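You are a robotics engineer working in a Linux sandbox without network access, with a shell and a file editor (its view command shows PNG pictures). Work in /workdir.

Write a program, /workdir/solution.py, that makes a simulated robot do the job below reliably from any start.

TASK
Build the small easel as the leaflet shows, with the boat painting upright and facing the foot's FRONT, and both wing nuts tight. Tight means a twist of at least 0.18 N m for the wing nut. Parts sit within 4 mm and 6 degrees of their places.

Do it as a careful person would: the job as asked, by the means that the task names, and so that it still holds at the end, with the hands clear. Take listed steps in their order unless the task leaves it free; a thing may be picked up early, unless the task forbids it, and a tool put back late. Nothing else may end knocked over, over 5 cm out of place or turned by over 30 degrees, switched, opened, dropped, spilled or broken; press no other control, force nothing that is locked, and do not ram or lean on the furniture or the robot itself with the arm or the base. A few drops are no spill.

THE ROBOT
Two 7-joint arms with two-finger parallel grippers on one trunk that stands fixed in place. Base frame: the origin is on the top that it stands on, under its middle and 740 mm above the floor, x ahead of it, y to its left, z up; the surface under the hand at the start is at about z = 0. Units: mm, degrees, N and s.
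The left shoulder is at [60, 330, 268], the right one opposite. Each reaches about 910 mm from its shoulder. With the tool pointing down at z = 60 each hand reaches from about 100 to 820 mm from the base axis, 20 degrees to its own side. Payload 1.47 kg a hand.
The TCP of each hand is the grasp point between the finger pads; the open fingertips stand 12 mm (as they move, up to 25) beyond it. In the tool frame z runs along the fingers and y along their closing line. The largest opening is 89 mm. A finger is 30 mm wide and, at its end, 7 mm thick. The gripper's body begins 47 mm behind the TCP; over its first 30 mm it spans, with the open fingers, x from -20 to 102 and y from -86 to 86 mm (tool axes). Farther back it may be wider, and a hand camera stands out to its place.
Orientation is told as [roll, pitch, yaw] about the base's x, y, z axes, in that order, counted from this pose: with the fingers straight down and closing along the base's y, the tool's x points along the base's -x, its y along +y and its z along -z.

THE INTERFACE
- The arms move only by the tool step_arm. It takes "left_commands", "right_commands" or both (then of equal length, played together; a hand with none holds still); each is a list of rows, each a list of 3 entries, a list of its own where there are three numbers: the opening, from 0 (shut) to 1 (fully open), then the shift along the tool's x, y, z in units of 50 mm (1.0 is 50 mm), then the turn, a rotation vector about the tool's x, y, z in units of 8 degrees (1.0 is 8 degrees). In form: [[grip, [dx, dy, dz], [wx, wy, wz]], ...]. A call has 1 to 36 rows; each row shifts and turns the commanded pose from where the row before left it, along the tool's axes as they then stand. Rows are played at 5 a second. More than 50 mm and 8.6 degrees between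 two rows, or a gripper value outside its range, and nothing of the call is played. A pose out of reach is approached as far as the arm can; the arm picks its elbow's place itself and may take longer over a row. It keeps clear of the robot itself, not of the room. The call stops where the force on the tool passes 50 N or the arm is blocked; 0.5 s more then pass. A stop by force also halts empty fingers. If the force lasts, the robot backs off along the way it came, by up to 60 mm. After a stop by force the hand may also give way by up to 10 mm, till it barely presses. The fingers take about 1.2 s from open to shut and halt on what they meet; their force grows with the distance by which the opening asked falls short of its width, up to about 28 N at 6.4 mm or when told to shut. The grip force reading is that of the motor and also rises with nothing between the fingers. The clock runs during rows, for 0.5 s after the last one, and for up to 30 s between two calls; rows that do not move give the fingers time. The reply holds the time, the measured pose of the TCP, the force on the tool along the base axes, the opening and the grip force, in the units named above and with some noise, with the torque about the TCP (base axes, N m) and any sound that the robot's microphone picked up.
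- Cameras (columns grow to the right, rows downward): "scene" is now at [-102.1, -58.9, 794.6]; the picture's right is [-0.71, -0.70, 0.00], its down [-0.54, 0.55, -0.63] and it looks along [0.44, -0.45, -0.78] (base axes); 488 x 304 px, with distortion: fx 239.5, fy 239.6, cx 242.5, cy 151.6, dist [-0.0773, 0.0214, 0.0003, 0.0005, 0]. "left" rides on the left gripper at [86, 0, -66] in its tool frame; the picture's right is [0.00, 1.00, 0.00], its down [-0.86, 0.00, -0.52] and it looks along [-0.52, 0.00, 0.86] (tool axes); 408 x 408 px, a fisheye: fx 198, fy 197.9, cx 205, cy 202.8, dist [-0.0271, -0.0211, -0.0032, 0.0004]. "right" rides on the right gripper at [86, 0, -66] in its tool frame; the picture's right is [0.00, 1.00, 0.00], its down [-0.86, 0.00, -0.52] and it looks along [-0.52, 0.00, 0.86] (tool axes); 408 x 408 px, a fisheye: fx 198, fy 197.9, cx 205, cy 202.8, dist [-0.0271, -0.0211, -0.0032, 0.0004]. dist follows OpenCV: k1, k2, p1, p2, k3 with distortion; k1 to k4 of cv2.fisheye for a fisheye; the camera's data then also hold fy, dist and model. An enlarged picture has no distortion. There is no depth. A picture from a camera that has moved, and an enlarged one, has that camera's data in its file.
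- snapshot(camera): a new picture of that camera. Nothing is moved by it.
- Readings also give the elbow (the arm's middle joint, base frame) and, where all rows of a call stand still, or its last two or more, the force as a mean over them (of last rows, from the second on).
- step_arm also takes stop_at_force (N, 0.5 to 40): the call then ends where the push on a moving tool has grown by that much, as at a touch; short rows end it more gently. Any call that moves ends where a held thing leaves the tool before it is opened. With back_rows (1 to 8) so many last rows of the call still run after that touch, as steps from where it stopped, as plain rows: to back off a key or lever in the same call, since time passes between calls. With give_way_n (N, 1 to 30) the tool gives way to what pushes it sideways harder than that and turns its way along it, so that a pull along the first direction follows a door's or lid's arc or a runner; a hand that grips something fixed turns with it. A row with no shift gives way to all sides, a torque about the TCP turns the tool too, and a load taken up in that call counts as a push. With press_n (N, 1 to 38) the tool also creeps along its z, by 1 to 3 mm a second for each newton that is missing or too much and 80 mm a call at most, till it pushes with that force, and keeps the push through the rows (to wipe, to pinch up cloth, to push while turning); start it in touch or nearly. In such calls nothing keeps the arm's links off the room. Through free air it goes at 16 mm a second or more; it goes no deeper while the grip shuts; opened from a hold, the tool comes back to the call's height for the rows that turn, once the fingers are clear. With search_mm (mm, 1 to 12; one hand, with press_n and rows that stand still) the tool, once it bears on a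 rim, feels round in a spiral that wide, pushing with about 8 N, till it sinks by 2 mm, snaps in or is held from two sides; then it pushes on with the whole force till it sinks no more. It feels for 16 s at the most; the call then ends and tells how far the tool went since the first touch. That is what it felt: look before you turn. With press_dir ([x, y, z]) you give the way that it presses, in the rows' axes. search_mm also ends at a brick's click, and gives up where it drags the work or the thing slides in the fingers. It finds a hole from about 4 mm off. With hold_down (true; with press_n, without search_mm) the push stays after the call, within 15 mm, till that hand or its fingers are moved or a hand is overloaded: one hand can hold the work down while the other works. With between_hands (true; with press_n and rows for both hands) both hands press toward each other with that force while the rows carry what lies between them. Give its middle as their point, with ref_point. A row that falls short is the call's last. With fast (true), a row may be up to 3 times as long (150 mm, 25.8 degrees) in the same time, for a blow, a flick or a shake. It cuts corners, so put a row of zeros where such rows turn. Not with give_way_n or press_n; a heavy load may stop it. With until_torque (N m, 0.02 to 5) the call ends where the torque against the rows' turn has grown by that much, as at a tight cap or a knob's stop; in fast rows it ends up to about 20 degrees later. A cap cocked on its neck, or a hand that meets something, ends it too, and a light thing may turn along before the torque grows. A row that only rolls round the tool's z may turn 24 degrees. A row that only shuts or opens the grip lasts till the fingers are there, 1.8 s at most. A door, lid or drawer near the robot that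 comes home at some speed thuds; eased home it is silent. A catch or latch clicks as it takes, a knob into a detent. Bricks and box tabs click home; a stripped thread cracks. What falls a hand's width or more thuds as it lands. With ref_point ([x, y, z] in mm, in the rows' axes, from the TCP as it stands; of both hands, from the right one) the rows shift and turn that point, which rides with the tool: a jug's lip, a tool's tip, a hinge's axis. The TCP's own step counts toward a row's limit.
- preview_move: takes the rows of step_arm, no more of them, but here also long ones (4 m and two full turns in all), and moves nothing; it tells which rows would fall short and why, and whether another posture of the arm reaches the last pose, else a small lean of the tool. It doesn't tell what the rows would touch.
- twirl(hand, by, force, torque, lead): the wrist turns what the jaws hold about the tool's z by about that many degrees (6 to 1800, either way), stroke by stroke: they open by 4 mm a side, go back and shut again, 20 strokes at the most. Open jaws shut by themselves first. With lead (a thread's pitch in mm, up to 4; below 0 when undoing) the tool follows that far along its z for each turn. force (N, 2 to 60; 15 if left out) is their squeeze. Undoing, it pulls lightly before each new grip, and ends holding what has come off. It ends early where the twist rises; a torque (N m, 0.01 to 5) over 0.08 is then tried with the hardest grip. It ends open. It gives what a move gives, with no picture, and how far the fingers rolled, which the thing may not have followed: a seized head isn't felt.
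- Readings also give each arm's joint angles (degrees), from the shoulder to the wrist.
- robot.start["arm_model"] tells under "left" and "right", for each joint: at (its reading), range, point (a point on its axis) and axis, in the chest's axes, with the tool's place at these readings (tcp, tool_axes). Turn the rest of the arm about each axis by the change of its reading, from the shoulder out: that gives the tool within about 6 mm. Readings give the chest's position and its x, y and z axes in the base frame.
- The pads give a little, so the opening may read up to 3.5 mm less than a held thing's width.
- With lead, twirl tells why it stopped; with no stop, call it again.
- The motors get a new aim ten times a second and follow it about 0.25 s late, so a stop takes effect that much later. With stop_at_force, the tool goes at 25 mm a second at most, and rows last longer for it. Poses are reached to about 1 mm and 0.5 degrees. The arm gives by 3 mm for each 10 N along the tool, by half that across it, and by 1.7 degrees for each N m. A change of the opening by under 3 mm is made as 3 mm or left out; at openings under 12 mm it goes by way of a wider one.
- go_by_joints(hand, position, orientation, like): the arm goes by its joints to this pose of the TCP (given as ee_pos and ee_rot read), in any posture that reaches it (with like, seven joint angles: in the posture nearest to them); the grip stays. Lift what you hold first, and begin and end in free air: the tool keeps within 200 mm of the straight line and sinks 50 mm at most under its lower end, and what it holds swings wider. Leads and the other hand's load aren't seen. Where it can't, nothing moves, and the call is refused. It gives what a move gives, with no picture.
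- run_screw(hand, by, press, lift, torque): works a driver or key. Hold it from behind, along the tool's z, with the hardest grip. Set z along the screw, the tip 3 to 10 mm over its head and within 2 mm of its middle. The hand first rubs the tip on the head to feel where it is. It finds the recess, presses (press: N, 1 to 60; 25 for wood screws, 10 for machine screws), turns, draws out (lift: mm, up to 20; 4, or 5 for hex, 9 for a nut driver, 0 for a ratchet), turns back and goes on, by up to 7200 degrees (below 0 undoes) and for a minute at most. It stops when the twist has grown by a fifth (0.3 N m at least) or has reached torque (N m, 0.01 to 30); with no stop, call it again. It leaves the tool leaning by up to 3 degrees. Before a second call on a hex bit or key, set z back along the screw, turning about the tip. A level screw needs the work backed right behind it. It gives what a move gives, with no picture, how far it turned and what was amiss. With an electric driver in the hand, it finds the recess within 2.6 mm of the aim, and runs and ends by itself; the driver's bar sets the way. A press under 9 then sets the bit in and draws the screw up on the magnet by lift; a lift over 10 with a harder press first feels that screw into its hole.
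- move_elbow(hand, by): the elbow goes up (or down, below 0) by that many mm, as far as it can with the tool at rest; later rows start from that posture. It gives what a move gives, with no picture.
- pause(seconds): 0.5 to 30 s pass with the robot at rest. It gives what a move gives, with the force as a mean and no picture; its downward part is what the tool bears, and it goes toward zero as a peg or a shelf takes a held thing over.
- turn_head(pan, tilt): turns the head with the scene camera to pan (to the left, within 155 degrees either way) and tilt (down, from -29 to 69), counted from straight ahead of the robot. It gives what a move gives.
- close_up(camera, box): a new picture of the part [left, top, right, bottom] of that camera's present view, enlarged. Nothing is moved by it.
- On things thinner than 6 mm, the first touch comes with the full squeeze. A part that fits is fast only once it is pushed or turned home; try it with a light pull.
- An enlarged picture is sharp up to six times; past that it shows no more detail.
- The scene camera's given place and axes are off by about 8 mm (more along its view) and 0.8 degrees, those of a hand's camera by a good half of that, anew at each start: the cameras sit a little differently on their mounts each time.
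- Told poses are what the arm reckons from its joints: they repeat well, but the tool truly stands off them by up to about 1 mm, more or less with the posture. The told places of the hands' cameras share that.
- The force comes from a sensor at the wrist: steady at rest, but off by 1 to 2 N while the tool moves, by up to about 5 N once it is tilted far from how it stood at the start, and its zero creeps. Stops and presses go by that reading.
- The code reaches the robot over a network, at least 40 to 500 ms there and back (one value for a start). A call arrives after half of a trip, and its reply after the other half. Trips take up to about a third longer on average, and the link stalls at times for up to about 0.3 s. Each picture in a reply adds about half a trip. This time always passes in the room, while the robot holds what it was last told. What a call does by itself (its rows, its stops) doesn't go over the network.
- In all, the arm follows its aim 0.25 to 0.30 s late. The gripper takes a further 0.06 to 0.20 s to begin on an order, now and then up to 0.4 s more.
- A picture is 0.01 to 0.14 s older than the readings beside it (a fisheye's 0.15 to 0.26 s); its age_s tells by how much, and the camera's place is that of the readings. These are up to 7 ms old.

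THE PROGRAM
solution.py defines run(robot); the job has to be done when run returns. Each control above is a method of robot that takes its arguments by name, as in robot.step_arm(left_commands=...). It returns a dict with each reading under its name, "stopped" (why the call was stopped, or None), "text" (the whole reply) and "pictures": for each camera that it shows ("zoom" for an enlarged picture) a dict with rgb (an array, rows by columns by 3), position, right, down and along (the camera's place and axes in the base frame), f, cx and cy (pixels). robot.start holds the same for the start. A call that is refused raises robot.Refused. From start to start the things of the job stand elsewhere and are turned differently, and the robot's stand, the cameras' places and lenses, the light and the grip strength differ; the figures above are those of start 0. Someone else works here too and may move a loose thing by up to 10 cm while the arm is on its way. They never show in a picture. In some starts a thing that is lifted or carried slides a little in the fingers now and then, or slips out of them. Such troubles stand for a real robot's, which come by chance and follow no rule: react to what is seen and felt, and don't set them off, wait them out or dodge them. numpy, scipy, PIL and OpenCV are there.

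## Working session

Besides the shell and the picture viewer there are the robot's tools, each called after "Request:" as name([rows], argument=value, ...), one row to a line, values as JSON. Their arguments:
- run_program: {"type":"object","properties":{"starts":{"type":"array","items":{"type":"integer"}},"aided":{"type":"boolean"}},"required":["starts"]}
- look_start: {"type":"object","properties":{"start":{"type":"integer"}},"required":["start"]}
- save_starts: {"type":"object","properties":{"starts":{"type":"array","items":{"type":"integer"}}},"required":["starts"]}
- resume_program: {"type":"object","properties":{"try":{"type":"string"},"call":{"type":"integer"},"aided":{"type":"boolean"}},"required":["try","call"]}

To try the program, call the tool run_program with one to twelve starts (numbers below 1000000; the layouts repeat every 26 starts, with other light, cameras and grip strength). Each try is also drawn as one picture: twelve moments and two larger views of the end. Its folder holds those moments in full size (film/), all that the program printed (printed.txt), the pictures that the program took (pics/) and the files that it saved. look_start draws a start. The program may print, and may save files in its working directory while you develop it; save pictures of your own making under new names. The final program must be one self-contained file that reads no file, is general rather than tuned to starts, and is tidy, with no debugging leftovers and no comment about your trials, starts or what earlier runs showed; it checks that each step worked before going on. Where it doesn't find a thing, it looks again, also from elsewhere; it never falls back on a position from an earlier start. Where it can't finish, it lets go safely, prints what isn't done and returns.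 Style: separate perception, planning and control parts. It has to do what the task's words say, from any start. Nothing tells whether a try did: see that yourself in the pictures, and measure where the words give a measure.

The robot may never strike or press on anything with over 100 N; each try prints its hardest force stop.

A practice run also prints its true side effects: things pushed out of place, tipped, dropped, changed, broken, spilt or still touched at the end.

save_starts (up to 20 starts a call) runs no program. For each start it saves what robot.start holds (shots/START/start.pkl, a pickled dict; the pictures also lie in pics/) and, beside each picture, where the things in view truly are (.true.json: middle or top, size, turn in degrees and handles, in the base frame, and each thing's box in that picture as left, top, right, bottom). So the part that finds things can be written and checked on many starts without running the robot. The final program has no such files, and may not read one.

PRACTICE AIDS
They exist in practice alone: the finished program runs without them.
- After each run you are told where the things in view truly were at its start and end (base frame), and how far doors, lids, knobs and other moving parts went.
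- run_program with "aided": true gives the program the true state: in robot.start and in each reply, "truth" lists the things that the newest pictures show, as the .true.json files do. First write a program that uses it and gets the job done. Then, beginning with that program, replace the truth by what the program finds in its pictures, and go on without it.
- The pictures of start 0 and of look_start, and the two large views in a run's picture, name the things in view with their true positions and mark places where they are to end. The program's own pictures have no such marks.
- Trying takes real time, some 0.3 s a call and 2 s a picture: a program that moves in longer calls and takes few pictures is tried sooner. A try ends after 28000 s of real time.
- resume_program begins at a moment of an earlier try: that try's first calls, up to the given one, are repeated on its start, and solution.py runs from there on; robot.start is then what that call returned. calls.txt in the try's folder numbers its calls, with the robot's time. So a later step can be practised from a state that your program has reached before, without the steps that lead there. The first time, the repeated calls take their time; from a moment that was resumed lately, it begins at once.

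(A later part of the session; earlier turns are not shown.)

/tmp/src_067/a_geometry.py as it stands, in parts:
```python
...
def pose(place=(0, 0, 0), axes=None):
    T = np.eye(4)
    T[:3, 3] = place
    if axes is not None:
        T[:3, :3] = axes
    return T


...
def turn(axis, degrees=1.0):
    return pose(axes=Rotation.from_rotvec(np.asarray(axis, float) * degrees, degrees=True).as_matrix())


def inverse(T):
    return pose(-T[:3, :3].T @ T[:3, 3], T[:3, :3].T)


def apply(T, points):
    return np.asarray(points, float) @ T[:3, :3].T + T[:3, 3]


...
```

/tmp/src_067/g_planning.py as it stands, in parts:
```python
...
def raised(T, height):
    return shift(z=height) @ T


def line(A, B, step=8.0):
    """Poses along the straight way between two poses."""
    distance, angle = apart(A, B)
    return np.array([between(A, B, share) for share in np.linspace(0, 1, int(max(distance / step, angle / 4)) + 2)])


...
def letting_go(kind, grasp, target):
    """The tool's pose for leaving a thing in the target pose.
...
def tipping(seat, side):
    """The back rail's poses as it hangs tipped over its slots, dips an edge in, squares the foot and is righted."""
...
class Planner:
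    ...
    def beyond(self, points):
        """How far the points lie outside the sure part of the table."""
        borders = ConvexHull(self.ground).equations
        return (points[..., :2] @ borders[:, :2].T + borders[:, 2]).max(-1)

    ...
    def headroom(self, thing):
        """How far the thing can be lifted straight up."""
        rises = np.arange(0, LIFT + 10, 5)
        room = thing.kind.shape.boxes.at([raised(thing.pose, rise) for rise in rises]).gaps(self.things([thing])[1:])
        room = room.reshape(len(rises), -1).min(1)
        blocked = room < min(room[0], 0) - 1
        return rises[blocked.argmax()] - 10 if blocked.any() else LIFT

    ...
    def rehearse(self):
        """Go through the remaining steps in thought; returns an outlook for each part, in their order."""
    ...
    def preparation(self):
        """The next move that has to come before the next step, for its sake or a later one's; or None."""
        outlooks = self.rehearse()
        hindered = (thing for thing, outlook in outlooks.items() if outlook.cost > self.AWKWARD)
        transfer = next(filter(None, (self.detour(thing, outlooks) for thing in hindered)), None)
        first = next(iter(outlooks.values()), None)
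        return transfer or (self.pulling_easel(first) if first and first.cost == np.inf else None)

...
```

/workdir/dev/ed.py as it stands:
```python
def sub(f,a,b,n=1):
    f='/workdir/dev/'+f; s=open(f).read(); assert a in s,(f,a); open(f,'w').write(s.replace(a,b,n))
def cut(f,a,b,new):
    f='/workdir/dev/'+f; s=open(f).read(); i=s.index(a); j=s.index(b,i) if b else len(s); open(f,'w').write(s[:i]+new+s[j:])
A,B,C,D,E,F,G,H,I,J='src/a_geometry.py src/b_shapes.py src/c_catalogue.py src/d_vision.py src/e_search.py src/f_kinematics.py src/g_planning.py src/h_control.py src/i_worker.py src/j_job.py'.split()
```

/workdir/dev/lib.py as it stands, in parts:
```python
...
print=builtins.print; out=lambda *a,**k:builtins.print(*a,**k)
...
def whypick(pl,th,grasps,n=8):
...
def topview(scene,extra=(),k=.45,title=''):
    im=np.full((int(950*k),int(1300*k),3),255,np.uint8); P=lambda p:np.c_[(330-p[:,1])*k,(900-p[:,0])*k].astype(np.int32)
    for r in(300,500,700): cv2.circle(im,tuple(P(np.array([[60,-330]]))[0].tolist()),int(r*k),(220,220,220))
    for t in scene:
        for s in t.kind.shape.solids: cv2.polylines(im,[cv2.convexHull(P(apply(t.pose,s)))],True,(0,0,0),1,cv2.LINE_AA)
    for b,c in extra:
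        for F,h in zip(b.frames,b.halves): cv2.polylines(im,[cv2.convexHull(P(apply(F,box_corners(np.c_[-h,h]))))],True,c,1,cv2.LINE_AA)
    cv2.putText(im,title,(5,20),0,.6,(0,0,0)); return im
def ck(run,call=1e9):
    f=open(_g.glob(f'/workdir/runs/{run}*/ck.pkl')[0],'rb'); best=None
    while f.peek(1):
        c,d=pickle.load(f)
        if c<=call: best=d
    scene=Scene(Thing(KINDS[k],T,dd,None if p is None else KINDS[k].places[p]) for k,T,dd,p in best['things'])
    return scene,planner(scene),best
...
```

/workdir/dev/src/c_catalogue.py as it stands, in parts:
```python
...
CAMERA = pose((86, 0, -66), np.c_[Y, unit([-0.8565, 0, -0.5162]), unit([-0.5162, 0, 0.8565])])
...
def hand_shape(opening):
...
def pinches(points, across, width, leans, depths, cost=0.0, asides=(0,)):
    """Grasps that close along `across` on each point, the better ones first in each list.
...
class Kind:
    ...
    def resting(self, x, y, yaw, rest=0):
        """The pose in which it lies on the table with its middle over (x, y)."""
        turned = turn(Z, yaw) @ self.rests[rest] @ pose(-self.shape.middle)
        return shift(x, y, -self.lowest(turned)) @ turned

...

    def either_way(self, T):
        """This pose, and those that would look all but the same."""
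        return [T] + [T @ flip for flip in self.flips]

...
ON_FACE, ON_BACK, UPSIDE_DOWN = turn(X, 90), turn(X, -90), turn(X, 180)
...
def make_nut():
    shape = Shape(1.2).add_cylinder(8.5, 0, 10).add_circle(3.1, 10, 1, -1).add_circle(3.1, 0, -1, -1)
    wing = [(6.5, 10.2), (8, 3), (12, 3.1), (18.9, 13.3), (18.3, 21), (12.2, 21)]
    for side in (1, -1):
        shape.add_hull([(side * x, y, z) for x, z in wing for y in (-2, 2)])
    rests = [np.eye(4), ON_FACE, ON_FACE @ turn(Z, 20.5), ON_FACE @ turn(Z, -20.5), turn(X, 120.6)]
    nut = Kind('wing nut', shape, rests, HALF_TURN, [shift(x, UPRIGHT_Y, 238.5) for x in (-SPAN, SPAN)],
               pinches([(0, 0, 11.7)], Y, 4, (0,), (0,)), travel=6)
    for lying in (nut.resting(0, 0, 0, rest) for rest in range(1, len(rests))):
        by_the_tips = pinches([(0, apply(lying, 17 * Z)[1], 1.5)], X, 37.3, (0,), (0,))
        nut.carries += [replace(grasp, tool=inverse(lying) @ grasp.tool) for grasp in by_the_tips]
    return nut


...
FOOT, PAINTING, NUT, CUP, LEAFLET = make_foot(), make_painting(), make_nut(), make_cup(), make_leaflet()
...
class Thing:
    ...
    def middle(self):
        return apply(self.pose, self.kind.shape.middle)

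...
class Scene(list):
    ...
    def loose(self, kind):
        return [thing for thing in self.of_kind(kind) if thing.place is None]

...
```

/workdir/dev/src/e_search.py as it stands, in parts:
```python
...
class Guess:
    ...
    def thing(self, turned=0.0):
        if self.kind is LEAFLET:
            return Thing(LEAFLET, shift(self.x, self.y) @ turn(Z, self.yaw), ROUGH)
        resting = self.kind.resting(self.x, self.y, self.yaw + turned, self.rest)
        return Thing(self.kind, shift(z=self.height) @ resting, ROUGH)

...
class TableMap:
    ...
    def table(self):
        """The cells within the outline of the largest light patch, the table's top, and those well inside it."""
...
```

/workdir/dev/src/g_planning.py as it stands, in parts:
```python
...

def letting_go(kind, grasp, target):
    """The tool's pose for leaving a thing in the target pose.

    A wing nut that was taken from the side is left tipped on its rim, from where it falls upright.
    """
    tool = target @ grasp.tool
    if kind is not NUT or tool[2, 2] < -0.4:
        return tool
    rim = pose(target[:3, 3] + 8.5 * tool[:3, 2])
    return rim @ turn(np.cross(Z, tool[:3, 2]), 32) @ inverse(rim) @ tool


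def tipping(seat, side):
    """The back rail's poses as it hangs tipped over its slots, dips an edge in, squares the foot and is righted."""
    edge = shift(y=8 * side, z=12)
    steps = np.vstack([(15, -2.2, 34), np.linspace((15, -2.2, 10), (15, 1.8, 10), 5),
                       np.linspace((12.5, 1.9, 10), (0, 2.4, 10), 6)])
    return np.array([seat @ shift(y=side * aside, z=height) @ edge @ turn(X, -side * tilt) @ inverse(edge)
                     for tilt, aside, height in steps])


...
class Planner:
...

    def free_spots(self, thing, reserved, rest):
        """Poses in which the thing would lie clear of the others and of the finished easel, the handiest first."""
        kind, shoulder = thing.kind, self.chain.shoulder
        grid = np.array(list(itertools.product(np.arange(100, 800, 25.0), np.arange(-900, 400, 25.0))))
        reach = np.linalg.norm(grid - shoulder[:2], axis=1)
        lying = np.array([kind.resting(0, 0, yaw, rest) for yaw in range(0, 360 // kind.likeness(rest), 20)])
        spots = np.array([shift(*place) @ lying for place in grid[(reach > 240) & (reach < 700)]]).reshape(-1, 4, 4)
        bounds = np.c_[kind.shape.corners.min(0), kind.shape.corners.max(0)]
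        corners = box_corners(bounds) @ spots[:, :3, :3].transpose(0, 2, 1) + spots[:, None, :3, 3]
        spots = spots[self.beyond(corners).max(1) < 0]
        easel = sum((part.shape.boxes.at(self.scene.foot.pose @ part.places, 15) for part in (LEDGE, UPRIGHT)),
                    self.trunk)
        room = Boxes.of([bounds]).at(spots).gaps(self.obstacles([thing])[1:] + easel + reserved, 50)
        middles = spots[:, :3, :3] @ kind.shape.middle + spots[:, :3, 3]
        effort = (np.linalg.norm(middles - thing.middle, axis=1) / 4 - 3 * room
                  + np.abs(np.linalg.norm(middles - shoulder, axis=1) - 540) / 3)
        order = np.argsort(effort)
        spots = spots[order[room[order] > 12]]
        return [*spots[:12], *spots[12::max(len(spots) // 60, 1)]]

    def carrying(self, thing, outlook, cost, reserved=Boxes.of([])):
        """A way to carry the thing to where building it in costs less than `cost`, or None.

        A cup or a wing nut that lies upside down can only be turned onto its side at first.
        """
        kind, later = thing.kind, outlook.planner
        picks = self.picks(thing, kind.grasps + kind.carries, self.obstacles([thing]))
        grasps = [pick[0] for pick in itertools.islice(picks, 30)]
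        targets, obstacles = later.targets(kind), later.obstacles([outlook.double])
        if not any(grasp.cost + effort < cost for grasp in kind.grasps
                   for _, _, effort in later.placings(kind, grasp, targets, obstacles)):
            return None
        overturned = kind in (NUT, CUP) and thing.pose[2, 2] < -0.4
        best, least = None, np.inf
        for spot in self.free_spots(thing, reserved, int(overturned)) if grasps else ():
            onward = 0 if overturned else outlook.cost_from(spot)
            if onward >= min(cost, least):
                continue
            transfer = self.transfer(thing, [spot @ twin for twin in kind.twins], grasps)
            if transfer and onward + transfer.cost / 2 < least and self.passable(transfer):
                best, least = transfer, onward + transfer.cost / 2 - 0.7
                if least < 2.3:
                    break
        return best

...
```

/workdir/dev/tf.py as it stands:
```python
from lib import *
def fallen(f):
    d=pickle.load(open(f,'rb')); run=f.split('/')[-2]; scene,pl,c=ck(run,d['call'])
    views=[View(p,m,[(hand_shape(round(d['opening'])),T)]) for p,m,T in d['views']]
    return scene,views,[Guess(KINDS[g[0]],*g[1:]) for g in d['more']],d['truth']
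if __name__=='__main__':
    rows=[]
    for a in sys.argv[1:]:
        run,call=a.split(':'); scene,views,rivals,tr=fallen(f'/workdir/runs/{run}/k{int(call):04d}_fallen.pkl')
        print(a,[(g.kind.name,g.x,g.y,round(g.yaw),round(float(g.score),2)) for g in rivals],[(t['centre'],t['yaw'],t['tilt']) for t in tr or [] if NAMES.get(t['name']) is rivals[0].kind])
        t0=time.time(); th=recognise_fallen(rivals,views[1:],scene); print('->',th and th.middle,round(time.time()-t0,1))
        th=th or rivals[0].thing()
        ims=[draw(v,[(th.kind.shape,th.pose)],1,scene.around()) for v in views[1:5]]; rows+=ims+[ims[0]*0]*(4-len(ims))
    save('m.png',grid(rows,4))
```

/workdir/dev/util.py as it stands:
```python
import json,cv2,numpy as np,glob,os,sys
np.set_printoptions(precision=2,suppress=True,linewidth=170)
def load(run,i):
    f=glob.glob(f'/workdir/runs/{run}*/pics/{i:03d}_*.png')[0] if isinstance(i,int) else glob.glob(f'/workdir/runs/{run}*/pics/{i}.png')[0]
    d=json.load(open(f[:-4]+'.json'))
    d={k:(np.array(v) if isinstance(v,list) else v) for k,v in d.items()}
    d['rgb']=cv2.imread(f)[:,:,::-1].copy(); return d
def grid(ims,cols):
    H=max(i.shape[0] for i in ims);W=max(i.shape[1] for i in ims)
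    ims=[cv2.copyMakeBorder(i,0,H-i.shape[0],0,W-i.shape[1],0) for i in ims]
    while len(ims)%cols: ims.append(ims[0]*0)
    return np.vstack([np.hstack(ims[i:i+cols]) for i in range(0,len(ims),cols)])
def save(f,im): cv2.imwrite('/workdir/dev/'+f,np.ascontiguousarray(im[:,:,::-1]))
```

```bash
cd /workdir/dev; grep -n "SETBACK\|fallen \|move\|plan" /workdir/runs/067_start202/log.txt | cut -c1-170 | head -40; ls /workdir/runs/067_start202/k*; python tf.py 067_start202:526 | tail -5
```

```text
2:[108] plan back rail 0.0 0.16 38 [  19.   38.    0.   87.    0.   55. -101.] [   2.    6.    0.  137.    0.   37. -125.]
15:[152] plan upright 0 2.02 42 [ -1.  33.   0. 104.  57.  24. -87.] [-13.   0.   0. 140.  93.  39.  51.]
27:[189] plan upright 1 2.17 42 [ -13.   40.    0.   93.   67.   40. -109.] [ 22.  41.   0.  71. -12. 112. -16.]
39:[230] move ledge True 5.64 [-12.  61.   0.  66. -15.  11.  19.]
44:[251] plan ledge 0.0 0.94 76 [-10.  58.   0.  53.  -0.  69.  98.] [  6.   4.   0. 102.  -0.  74.  58.]
57:[291] plan painting 1.0 1.86 38 [ 38. -35.   0. 155.  -0.  60. -76.] [  10.    9.    0.  109.   -0.   62. -117.]
69:[335] plan canvas clamp 0.0 0.21 68 [ 31.  20.   0. 117.  -0.  43.  -5.] [  7.   2.   0. 104.  -0.  74.  60.]
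82:[378] plan head rail 0.0 0.18 46 [ 41.  13.   0. 127.  -0.  40.   7.] [  6.   0.   0. 106.  -0.  74.  59.]
95:[418] plan wing nut 0.0 0.35 26 [ 55.  14.   0. 124.   0.  42. -29.] [ -0.   8.   0.  95.  -0.  77. -88.]
98:[424] SETBACK the wing nut is not where it was None [339.5  63.6  91.8] 36.0
104:[460] fallen wing nut 0.56 3 (array([390., 136.,  11.]), array([-0.,  0.,  1.]))
112:[477] plan wing nut 0.0 0.4 26 [ 55.  28.   0. 102.   0.  49. -37.] [ 14.  -6.   0. 111.  -0.  75. -93.]
117:[495] SETBACK the arm was stopped on its way: stopped (right hand): the held thing left the tool; the commanded pose is now the measured one stopped (right hand): the
118:[526] fallen wing nut 0.61 3 None
119:[541] fallen wing nut 0.18 2 None
120:[546] fallen wing nut 0.1 0 None
121:[572] fallen wing nut 0.67 3 None
122:[579] fallen wing nut 0.16 0 None
123:[583] fallen wing nut 0.14 0 None
124:[618] fallen wing nut 0.68 3 None
134:[636] plan wing nut 0.0 1.0 26 [ 50.  30.   0. 100.  -0.  50.  29.] [ -0.   8.   0.  95.  -0.  77. -88.]
174:[755] SETBACK no loose wing nut is in sight None [ 580.4 -331.2  291.4] 46.1
175:[785] fallen wing nut 0.64 3 None
176:[801] fallen wing nut 0.16 2 None
177:[815] fallen wing nut 0.15 2 None
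178:[824] fallen wing nut 0.1 1 None
179:[851] fallen wing nut 0.68 3 None
180:[862] fallen wing nut 0.39 1 None
181:[872] fallen wing nut 0.14 1 None
182:[908] fallen wing nut 0.7 3 None
193:[926] SETBACK no loose wing nut is in sight None [ 573.6 -455.4  339.3] 88.8
194:[961] fallen wing nut 0.6 3 None
195:[976] fallen wing nut 0.2 2 None
196:[983] fallen wing nut 0.12 0 None
198:[985] SETBACK the arm was stopped on its way: stopped (right hand): the force on the tool passed its limit at 50 N (the readings are from after the stop); the command
199:[1015] fallen wing nut 0.64 3 None
200:[1031] fallen wing nut 0.18 2 None
201:[1036] fallen wing nut 0.1 0 None
202:[1062] fallen wing nut 0.67 3 None
203:[1069] fallen wing nut 0.16 0 None
/workdir/runs/067_start202/k0460_fallen.pkl
/workdir/runs/067_start202/k0477_inspect.pkl
/workdir/runs/067_start202/k0526_fallen.pkl
/workdir/runs/067_start202/k0541_fallen.pkl
/workdir/runs/067_start202/k0546_fallen.pkl
/workdir/runs/067_start202/k0572_fallen.pkl
/workdir/runs/067_start202/k0579_fallen.pkl
/workdir/runs/067_start202/k0583_fallen.pkl
/workdir/runs/067_start202/k0618_fallen.pkl
/workdir/runs/067_start202/k0636_inspect.pkl
/workdir/runs/067_start202/k0785_fallen.pkl
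/workdir/runs/067_start202/k0801_fallen.pkl
/workdir/runs/067_start202/k0815_fallen.pkl
/workdir/runs/067_start202/k0824_fallen.pkl
/workdir/runs/067_start202/k0851_fallen.pkl
/workdir/runs/067_start202/k0862_fallen.pkl
/workdir/runs/067_start202/k0872_fallen.pkl
/workdir/runs/067_start202/k0908_fallen.pkl
/workdir/runs/067_start202/k0926_inspect.pkl
/workdir/runs/067_start202/k0961_fallen.pkl
/workdir/runs/067_start202/k0976_fallen.pkl
/workdir/runs/067_start202/k0983_fallen.pkl
/workdir/runs/067_start202/k1015_fallen.pkl
/workdir/runs/067_start202/k1031_fallen.pkl
/workdir/runs/067_start202/k1036_fallen.pkl
/workdir/runs/067_start202/k1062_fallen.pkl
/workdir/runs/067_start202/k1069_fallen.pkl
/workdir/runs/067_start202/k1073_fallen.pkl
/workdir/runs/067_start202/k1107_fallen.pkl
/workdir/runs/067_start202/k1125_inspect.pkl
/workdir/runs/067_start202/k1154_fallen.pkl
/workdir/runs/067_start202/k1171_fallen.pkl
/workdir/runs/067_start202/k1189_fallen.pkl
/workdir/runs/067_start202/k1203_fallen.pkl
/workdir/runs/067_start202/k1231_fallen.pkl
/workdir/runs/067_start202/k1238_fallen.pkl
/workdir/runs/067_start202/k1242_fallen.pkl
/workdir/runs/067_start202/k1247_fallen.pkl
/workdir/runs/067_start202/k1284_fallen.pkl
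/workdir/runs/067_start202/k1302_inspect.pkl
/workdir/runs/067_start202/k1336_fallen.pkl
/workdir/runs/067_start202/k1351_fallen.pkl
/workdir/runs/067_start202/k1363_fallen.pkl
/workdir/runs/067_start202/k1392_fallen.pkl
/workdir/runs/067_start202/k1399_fallen.pkl
/workdir/runs/067_start202/k1403_fallen.pkl
/workdir/runs/067_start202/k1414_fallen.pkl
/workdir/runs/067_start202/k1449_fallen.pkl
/workdir/runs/067_start202/k1460_fallen.pkl
/workdir/runs/067_start202/k1481_inspect.pkl
/workdir/runs/067_start202/k1514_fallen.pkl
/workdir/runs/067_start202/k1529_fallen.pkl
/workdir/runs/067_start202/k1567_fallen.pkl
/workdir/runs/067_start202/k1586_fallen.pkl
/workdir/runs/067_start202/k1603_fallen.pkl
/workdir/runs/067_start202/k1612_fallen.pkl
/workdir/runs/067_start202/k1638_fallen.pkl
/workdir/runs/067_start202/k1649_fallen.pkl
/workdir/runs/067_start202/k1685_fallen.pkl
/workdir/runs/067_start202/k1700_fallen.pkl
/workdir/runs/067_start202/k1733_fallen.pkl
/workdir/runs/067_start202/k1749_fallen.pkl
/workdir/runs/067_start202/k1754_fallen.pkl
/workdir/runs/067_start202/k1780_fallen.pkl
/workdir/runs/067_start202/k1787_fallen.pkl
/workdir/runs/067_start202/k1792_fallen.pkl
/workdir/runs/067_start202/k1825_fallen.pkl
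/workdir/runs/067_start202/k1843_inspect.pkl
/workdir/runs/067_start202/k1876_fallen.pkl
/workdir/runs/067_start202/k1892_fallen.pkl
/workdir/runs/067_start202/k1910_fallen.pkl
/workdir/runs/067_start202/k1924_fallen.pkl
/workdir/runs/067_start202/k1950_fallen.pkl
/workdir/runs/067_start202/k1957_fallen.pkl
/workdir/runs/067_start202/k1966_fallen.pkl
/workdir/runs/067_start202/k2000_fallen.pkl
/workdir/runs/067_start202/k2018_inspect.pkl
067_start202:526 [('wing nut', np.float64(438.0), np.float64(38.0), 143, 0.61), ('wing nut', np.float64(435.0), np.float64(35.0), 286, 0.44), ('wing nut', np.float64(435.0), np.float64(35.0), 286, 0.44), ('wing nut', np.float64(432.0), np.float64(38.0), 333, 0.44), ('wing nut', np.float64(435.0), np.float64(38.0), 310, 0.43)] []
-> None 13.0
```

View /workdir/dev/m.png

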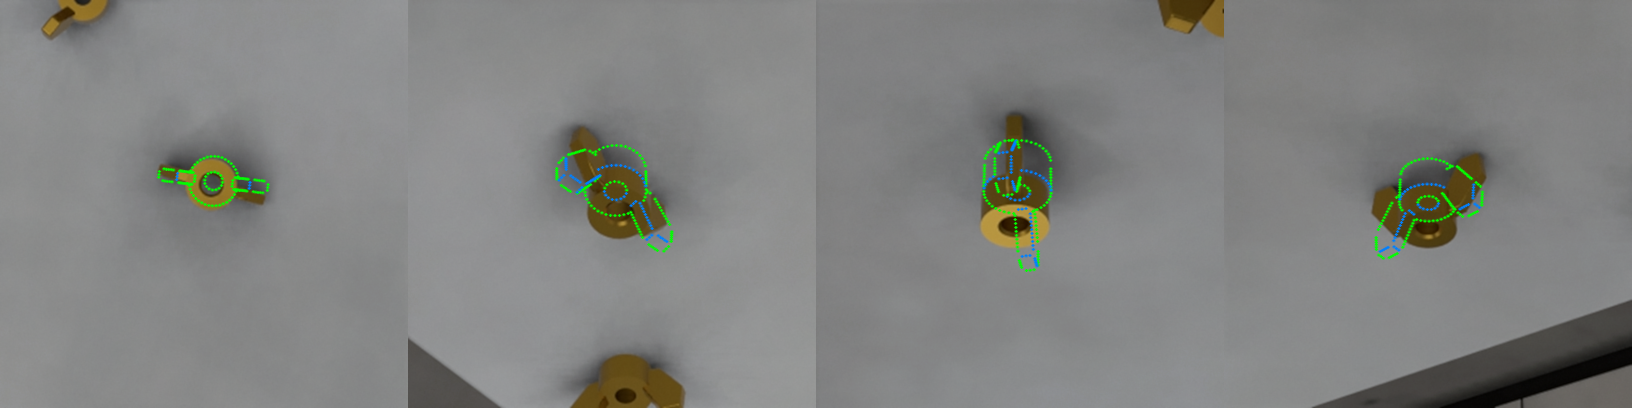

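```bash
cd /workdir/dev; cat > t1.py <<'EOF'
from lib import *
scene,pl,d=ck('067_start181',680); pl.ground=d['table']
for t in scene: print(t.kind.name,t.middle.round(),t.pose[2,:3].round(2),t.place is not None,t.doubt)
nut=min(scene.loose(NUT),key=lambda t:t.pose[2,2])
whypick(pl,nut,NUT.grasps+NUT.carries,12)
ol=pl.rehearse(); print([(t.kind.name,o.cost) for t,o in ol.items()])
print(pl.headroom(nut))
save('m.png',topview(scene))
EOF
python t1.py
```

```text
leaflet [ 384. -544.  107.] [0. 0. 1.] False 5.0
upright [ 556. -248.  125.] [0. 0. 1.] True 0.5
ledge [ 521. -186.   55.] [ 0. -0.  1.] True 0.5
upright [ 466. -141.  125.] [0. 0. 1.] True 0.5
head rail [ 512. -195.  227.] [0. 0. 1.] True 0.5
canvas clamp [ 518. -188.  179.] [ 0. -0.  1.] True 0.5
foot [ 507. -197.   22.] [0. 0. 1.] False 0.5
back rail [ 465. -233.   17.] [ 0. -0.  1.] True 0.5
holder [ 255. -144.   14.] [0. 0. 1.] False 1.5
painting [ 524. -185.  116.] [ 0.   -0.01  1.  ] True 0.5
wing nut [ 556. -248.  244.] [-0.  0.  1.] True 0.5
dipper cup [ 101. -124.   16.] [0. 0. 1.] False 1.5
dipper cup [147.  87.  16.] [0. 0. 1.] False 1.5
wing nut [262.  13.   7.] [ 0.    0.86 -0.51] False 1.5
  pick 0.0 [ 0. 17. 17.] lean 31 None [(-9.9, 'table', 4), (28.4, 'dipper cup', 7)] [  60.    9.    0.  150. -110.   16.  138.] True [40.]
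  pick 0.0 [ 0. 17. 17.] lean -31 None [(-9.9, 'table', 0), (28.4, 'dipper cup', 3)] [  60.    9.    0.  150. -110.   16.  -42.] True [40.]
  pick 0.0 [ 6. 16. 17.] lean 31 None [(-18.2, 'table', 0), (19.1, 'holder', 9)] [  60.    9.    0.  149.  167.   15. -141.] True [40.]
  pick 0.0 [ 6. 16. 17.] lean -31 None [(-18.2, 'table', 4), (19.1, 'holder', 9)] [ 60.   9.   0. 149. 167.  15.  39.] True [40.]
  pick 0.0 [-6. 16. 17.] lean 31 None [(-18.2, 'table', 4), (-3.8, 'trunk', 13)] [ 75.  13.   0. 144. -69.  39. 113.] True [40.]
  pick 0.0 [-6. 16. 17.] lean -31 None [(-18.2, 'table', 0), (-3.8, 'trunk', 13)] [ 74.  13.   0. 145. -69.  39. -67.] True [40.]
  pick 0.0 [ 0. 19.  6.] lean 0 0.0 [(2.1, 'table', 4), (40.0, 'back rail', 0)] [ 60.   9.   0. 145.   0.  25.  31.] True [40.]
  pick 0.0 [ 0. 19.  6.] lean -0 2.4 [(2.1, 'table', 0), (40.0, 'back rail', 0)] [  60.    9.    0.  145.    0.   25. -149.] True [40.]
[('wing nut', inf), ('dipper cup', np.float64(1.3701260287019543)), ('dipper cup', np.float64(1.594475769689844))]
45
```

View /workdir/dev/m.png

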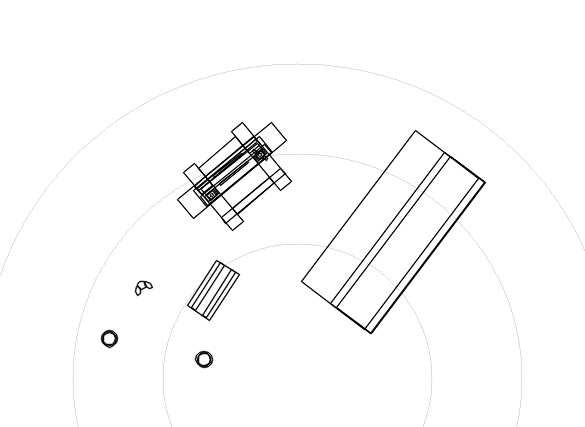

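```bash
cd /workdir/dev; cat > /tmp/e1.py <<'EOF'
import sys; sys.path.insert(0,'/workdir/dev')
from ed import *
sub(C,"ON_FACE @ turn(Z, -20.5), turn(X, 120.6)]","ON_FACE @ turn(Z, -20.5), turn(X, 120.6), UPSIDE_DOWN]")
sub(C,"""        by_the_tips = pinches([(0, apply(lying, 17 * Z)[1], 1.5)], X, 37.3, (0,), (0,))
""","""        asides = (0,) if lying[2, 2] > -0.4 else (10, -10)
        by_the_tips = pinches([(0, apply(lying, 15 * Z)[1], 1.5)], X, 37.3, (0,), (0,), asides=asides)
""")
sub(C,"apply(lying, 15 * Z)[1]","apply(lying, 17 * Z)[1]")
sub(C,"""    def either_way(self, T):""","""    def next_rest(self, T):
        \"\"\"For a small part that is righted step by step, the rest that comes after this pose.\"\"\"
        nearer = [rest for rest, turned in enumerate(self.rests) if turned[2, 2] > T[2, 2] + 0.3]
        return min(nearer, key=lambda rest: round(self.rests[rest][2, 2], 1), default=0)

    def either_way(self, T):""")
cut(G,"def letting_go(","def tipping(",'''def letting_go(kind, grasp, target):
    """The tool's pose for leaving a thing in the target pose.

    A wing nut that was taken from the side is left tipped on its rim, from where it falls upright.
    One that is rolled onto its side is let go a few mm up, where the fingers just clear the table.
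    """
    tool = target @ grasp.tool
    if kind is not NUT:
        return tool
    if target[2, 2] < 0.5:
        return raised(tool, np.clip(1 - apply(tool, hand_shape(grasp.width).corners)[:, 2].min(), 0, 8))
    rim = pose(target[:3, 3] + 8.5 * tool[:3, 2])
    return tool if tool[2, 2] < -0.4 else rim @ turn(np.cross(Z, tool[:3, 2]), 32) @ inverse(rim) @ tool


''')
sub(G,"""        A cup or a wing nut that lies upside down can only be turned onto its side at first.
""","""        A cup or a wing nut that lies upside down can only be turned a part of the way at first.
""")
sub(G,"""        overturned = kind in (NUT, CUP) and thing.pose[2, 2] < -0.4
""","""        rest = kind.next_rest(thing.pose) if kind in (NUT, CUP) else 0
""")
sub(G,"reserved, int(overturned))","reserved, rest)")
sub(G,"onward = 0 if overturned else","onward = 0 if rest else")
EOF
python /tmp/e1.py; cat > t1.py <<'EOF'
from lib import *
scene,pl,d=ck('067_start181',680); pl.ground=d['table']
nut=min(scene.loose(NUT),key=lambda t:t.pose[2,2])
for first in (nut.pose,NUT.resting(438,38,143,5),NUT.resting(300,-50,20,5),NUT.resting(300,50,80,2)):
    nut.pose=first
    for _ in range(4):
        t0=time.time(); tr=pl.preparation()
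        if tr is None: print('none',round(time.time()-t0,1), [round(o.cost,1) for o in pl.rehearse().values()]); break
        tool=letting_go(NUT,tr.grasp,tr.target)
        print(tr.thing.kind.name,tr.thing.pose[2,:3].round(2),'->',tr.target[2,:3].round(2),tr.target[:3,3].round(),'grasp',tr.grasp.tool[:3,3].round(),'cost %.1f'%tr.cost,'drop %.1f'%(tool-tr.target@tr.grasp.tool)[2,3],'lean',tool[2,2].round(2),round(time.time()-t0,1))
        tr.thing.pose=tr.target
EOF
python t1.py; python tf.py 067_start202:526 067_start202:460 | grep -v "^   "
```

```text
wing nut [ 0.    0.86 -0.51] -> [0. 1. 0.] [300.  86.   8.] grasp [ 0. 14. -3.] cost 0.2 drop 7.7 lean -0.86 7.1
wing nut [0. 1. 0.] -> [0. 0. 1.] [425.  50.   0.] grasp [ 0. 17. 17.] cost 4.5 drop 11.0 lean -0.53 8.2
none 5.9 [np.float64(0.6), np.float64(1.4), np.float64(1.6)]
wing nut [ 0.  0. -1.] -> [ 0.    0.86 -0.51] [400.   9.  12.] grasp [ 0. 10. -5.] cost 4.0 drop 3.7 lean -0.51 6.0
wing nut [ 0.    0.86 -0.51] -> [0. 1. 0.] [393.   8.   8.] grasp [ 0. 14. -3.] cost 0.1 drop 7.7 lean -0.86 5.9
wing nut [0. 1. 0.] -> [0. 0. 1.] [400.   0.   0.] grasp [ 0. 17. 17.] cost 2.6 drop 11.0 lean -0.53 6.4
none 6.1 [np.float64(0.6), np.float64(1.4), np.float64(1.6)]
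wing nut [ 0.  0. -1.] -> [ 0.    0.86 -0.51] [344.  32.  12.] grasp [ 0. 10. -5.] cost 2.9 drop 3.7 lean -0.51 6.5
wing nut [ 0.    0.86 -0.51] -> [0. 1. 0.] [346.  15.   8.] grasp [ 0. 24. 14.] cost 2.9 drop 0.0 lean -0.86 6.5
wing nut [0. 1. 0.] -> [0. 0. 1.] [350.  25.   0.] grasp [ 0. 17. 17.] cost 3.2 drop 11.0 lean -0.53 6.9
none 6.6 [np.float64(0.6), np.float64(1.4), np.float64(1.6)]
wing nut [0.35 0.94 0.  ] -> [0. 0. 1.] [300.  75.   0.] grasp [ 6. 16. 17.] cost 3.4 drop 11.0 lean -0.53 6.3
none 6.0 [np.float64(0.7), np.float64(1.4), np.float64(1.6)]
067_start202:526 [('wing nut', np.float64(438.0), np.float64(38.0), 143, 0.61), ('wing nut', np.float64(435.0), np.float64(35.0), 286, 0.44), ('wing nut', np.float64(435.0), np.float64(35.0), 286, 0.44), ('wing nut', np.float64(432.0), np.float64(38.0), 333, 0.44), ('wing nut', np.float64(435.0), np.float64(38.0), 310, 0.43)] []
-> [437.06  37.6   10.5 ] 13.4
067_start202:460 [('wing nut', np.float64(387.0), np.float64(137.0), 95, 0.56), ('wing nut', np.float64(393.0), np.float64(137.0), 71, 0.39), ('wing nut', np.float64(393.0), np.float64(137.0), 71, 0.39), ('wing nut', np.float64(393.0), np.float64(137.0), 71, 0.38), ('wing nut', np.float64(393.0), np.float64(137.0), 71, 0.37)] []
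-> [389.94 136.29  10.5 ] 12.8
```

Request:
look_start(start=202)

```text
time: 0.0
left_ee_pos: [462.9, -15.6, 331.7]
left_ee_rot: [0.0, 0.0, 0.0]
left_contact_force: [0.0, 0.0, 0.0]
left_ft_torque: [0.0, 0.0, 0.0]
left_gripper_width: 88.8
left_finger_force: 0.0
left_joint angles: [30.3, 10.7, 11.8, 87.1, -2.2, 82.4, -137.9]
left_elbow: [145.0, 268.0, 546.0]
right_ee_pos: [415.0, -366.8, 324.9]
right_ee_rot: [0.0, 0.0, 0.0]
right_contact_force: [0.0, 0.0, 0.0]
right_ft_torque: [0.0, 0.0, 0.0]
right_gripper_width: 88.8
right_finger_force: 0.1
right_joint angles: [-57.7, -32.9, 39.0, 123.2, 20.1, 83.8, 154.4]
right_elbow: [21.1, -207.0, 536.0]
chest position: [-0.0, -0.0, 268.2]
chest axes: [[1.0, -0.0002, 0.0], [0.0002, 1.0, 0.0], [0.0, 0.0, 1.0]]
head pan, tilt: [-13.3, 55.2]
pictures: runs/068_start202/pics/000_scene.png, runs/068_start202/pics/000_right.png, runs/068_start202/pics/000_left.png
```

```bash
cd /workdir/dev; cat > t1.py <<'EOF'
from lib import *
import glob
ims=[]
for f in ('000_scene','000_right'):
    im=cv2.imread(f'/workdir/runs/068_start202/pics/{f}.png')[:,:,::-1]; ims.append(cv2.resize(im,None,fx=608/im.shape[0],fy=608/im.shape[0],interpolation=cv2.INTER_CUBIC))
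save('m.png',np.hstack(ims))
print(glob.glob('/workdir/runs/067_start202/*.png'),glob.glob('/workdir/runs/067_start202/film/*')[:20])
scene,pl,d=ck('067_start202',985); print(d['table'].round())
pl.ground=d['table']
print(pl.beyond(np.array([(278,-730,351),(226,-682,290),(332,-740,293),(489,-847,324)])))
EOF
python t1.py
```

```text
['/workdir/runs/067_start202/film.png'] ['/workdir/runs/067_start202/film/09_2965s.png', '/workdir/runs/067_start202/film/10_3470s.png', '/workdir/runs/067_start202/film/02_164s.png', '/workdir/runs/067_start202/film/06_1354s.png', '/workdir/runs/067_start202/film/00_0s.png', '/workdir/runs/067_start202/film/07_1859s.png', '/workdir/runs/067_start202/film/11_3943s.png', '/workdir/runs/067_start202/film/05_982s.png', '/workdir/runs/067_start202/film/08_2540s.png', '/workdir/runs/067_start202/film/04_708s.png', '/workdir/runs/067_start202/film/01_77s.png', '/workdir/runs/067_start202/film/03_360s.png']
[[ 502. -723.]
 [ 820. -603.]
 [ 899. -345.]
 [ 899. -345.]
 [ 805. -238.]
 [ 566.    8.]
 [ 449.  124.]
 [ 102.  372.]
 [  83.  385.]
 [  60.  390.]
 [  37.  385.]
 [  18.  372.]
 [   5.  353.]
 [  -0.  330.]
 [  -0. -330.]
 [   5. -353.]
 [  18. -372.]]
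[137.04 128.62 113.49 111.79]
```

View /workdir/dev/m.png

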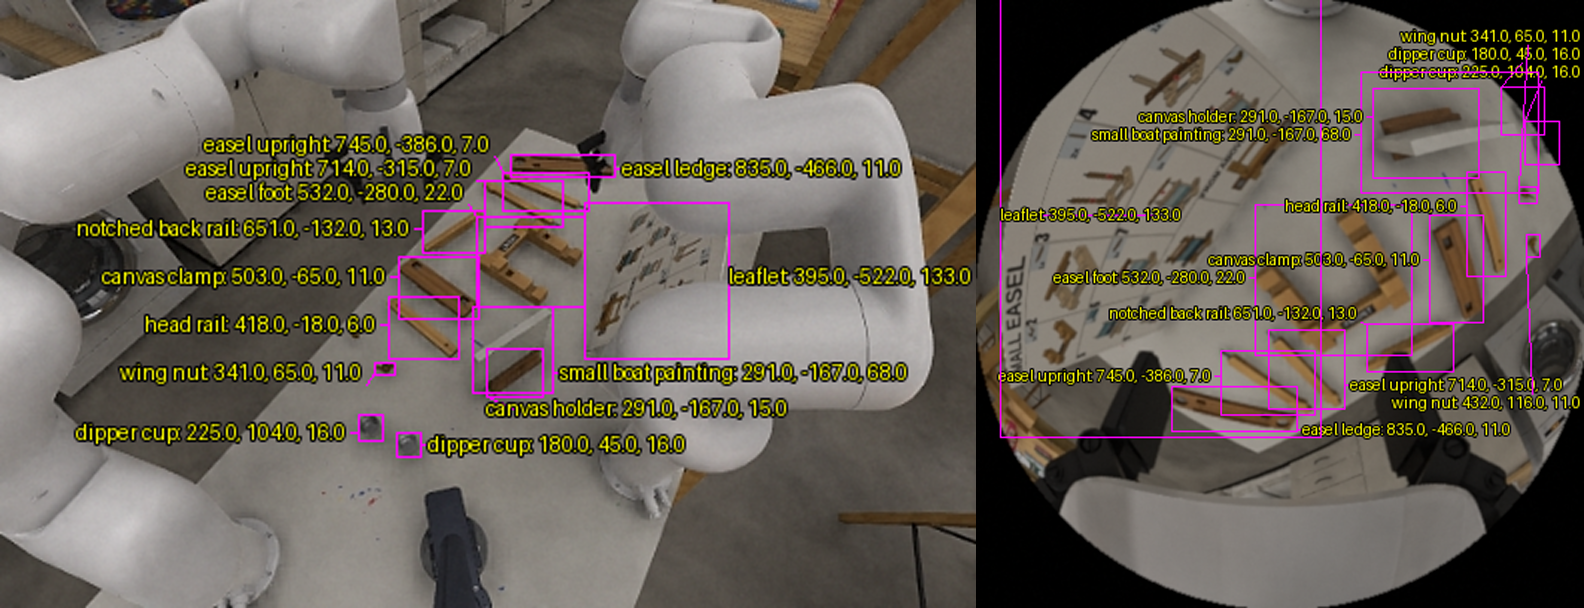

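```bash
cd /workdir/dev; head -c 900 /workdir/runs/067_start199/calls.txt; echo; ls /workdir/runs/067_start199 | grep -v "^n[0-9]" | head -20; ls /workdir/runs/067_start199/pics | head -8;  ls /workdir/runs/067_start199/pics | wc -l; cat /workdir/runs/067_start199/pics/$(ls /workdir/runs/067_start199/pics | grep json | sed -n 5p) | head -c 600; df -h /workdir | tail -1
```

```text
1 0.8 s step_arm
2 4.3 s step_arm
3 6.4 s go_by_joints
4 8.5 s go_by_joints
5 10.7 s step_arm
6 11.5 s step_arm
7 12.4 s step_arm
8 14.2 s go_by_joints
9 16.1 s go_by_joints
10 17.1 s pause
11 17.2 s snapshot
12 18.7 s go_by_joints
13 19.8 s pause
14 19.9 s snapshot
15 21.2 s go_by_joints
16 22.4 s go_by_joints
17 23.5 s pause
18 23.6 s snapshot
19 25.6 s go_by_joints
20 26.6 s pause
21 26.7 s snapshot
22 34.2 s go_by_joints
23 35.5 s go_by_joints
24 36.8 s go_by_joints
25 37.9 s pause
26 38.0 s snapshot
27 38.1 s close_up
28 45.6 s go_by_joints
29 47.7 s go_by_joints
30 48.8 s pause
31 48.9 s snapshot
32 49.1 s close_up
33 51.7 s step_arm
34 53.8 s go_by_joints
35 54.9 s go_by_joints
36 56.0 s pause
37 56.1 s snapshot
38 56.2 s close_up
39 58.2 s step_arm
40 60.4 s go_by_joints
41 61.9 s go_by_joints
42 63.1 s pause
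43 63.2 s snapshot
44 63.4 s close_up
45 66.3 s go_by_joints
46 68.4 s 
calls.txt
ck.pkl
film
film.png
k0762_inspect.pkl
log.txt
pics
printed.txt
solution.py
000_left.json
000_left.png
000_right.json
000_right.png
000_scene.json
000_scene.png
014_right.json
014_right.png
338
{"position": [413.0, -294.9, 489.6], "right": [-0.3405, -0.9402, -0.0033], "down": [-0.9206, 0.3341, -0.2025], "along": [0.1915, -0.0659, -0.9793], "f": 198.0, "cx": 205.0, "cy": 202.8, "fy": 197.9, "dist": [-0.0271, -0.0211, -0.0032, 0.0004], "model": "fisheye", "age_s": 0.213}/dev/vda        252G   14G   68G  17% /
```

View /workdir/runs/067_start202/film/07_1859s.png

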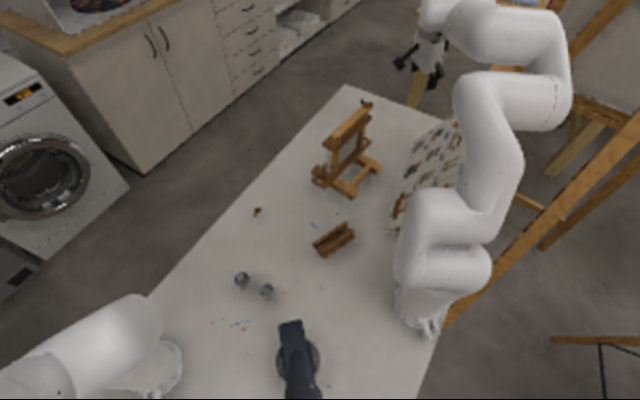

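```bash
cd /workdir/dev; cat > t1.py <<'EOF'
from lib import *
import glob,json
ims=[]
for r in sorted(glob.glob('/workdir/runs/06[457]_start*')):
    run=r.split('/')[-1]
    try: scene,pl,d=ck(run,200)
    except Exception as e: continue
    pl.ground=d['table']; P=[]
    for f in sorted(glob.glob(r+'/pics/*_right.json')):
        j=json.load(open(f)); T=pose(j['position'],np.c_[j['right'],j['down'],j['along']])@inverse(CAMERA)
        P.append(np.r_[T[:3,3],apply(T,[0,0,-200]),int(os.path.basename(f).split('_')[0])])
    P=np.array(P); b=np.maximum(pl.beyond(P[:,:3]),pl.beyond(P[:,3:6]))
    im=topview(scene,k=.24,title=run[4:]); k=.24
    Q=lambda p:np.c_[(330-p[:,1])*k,(900-p[:,0])*k].astype(np.int32)
    cv2.polylines(im,[Q(pl.ground)],True,(0,150,0),1)
    for a,c,bb in zip(Q(P[:,:3]),Q(P[:,3:6]),b):
        col=(255,0,0) if bb>60 else (0,0,255); cv2.line(im,tuple(a.tolist()),tuple(c.tolist()),col,1); cv2.circle(im,tuple(a.tolist()),2,col,-1)
    ims.append(im)
save('m.png',grid(ims[:36],6))
EOF
python t1.py
```

```text
(no output)
```

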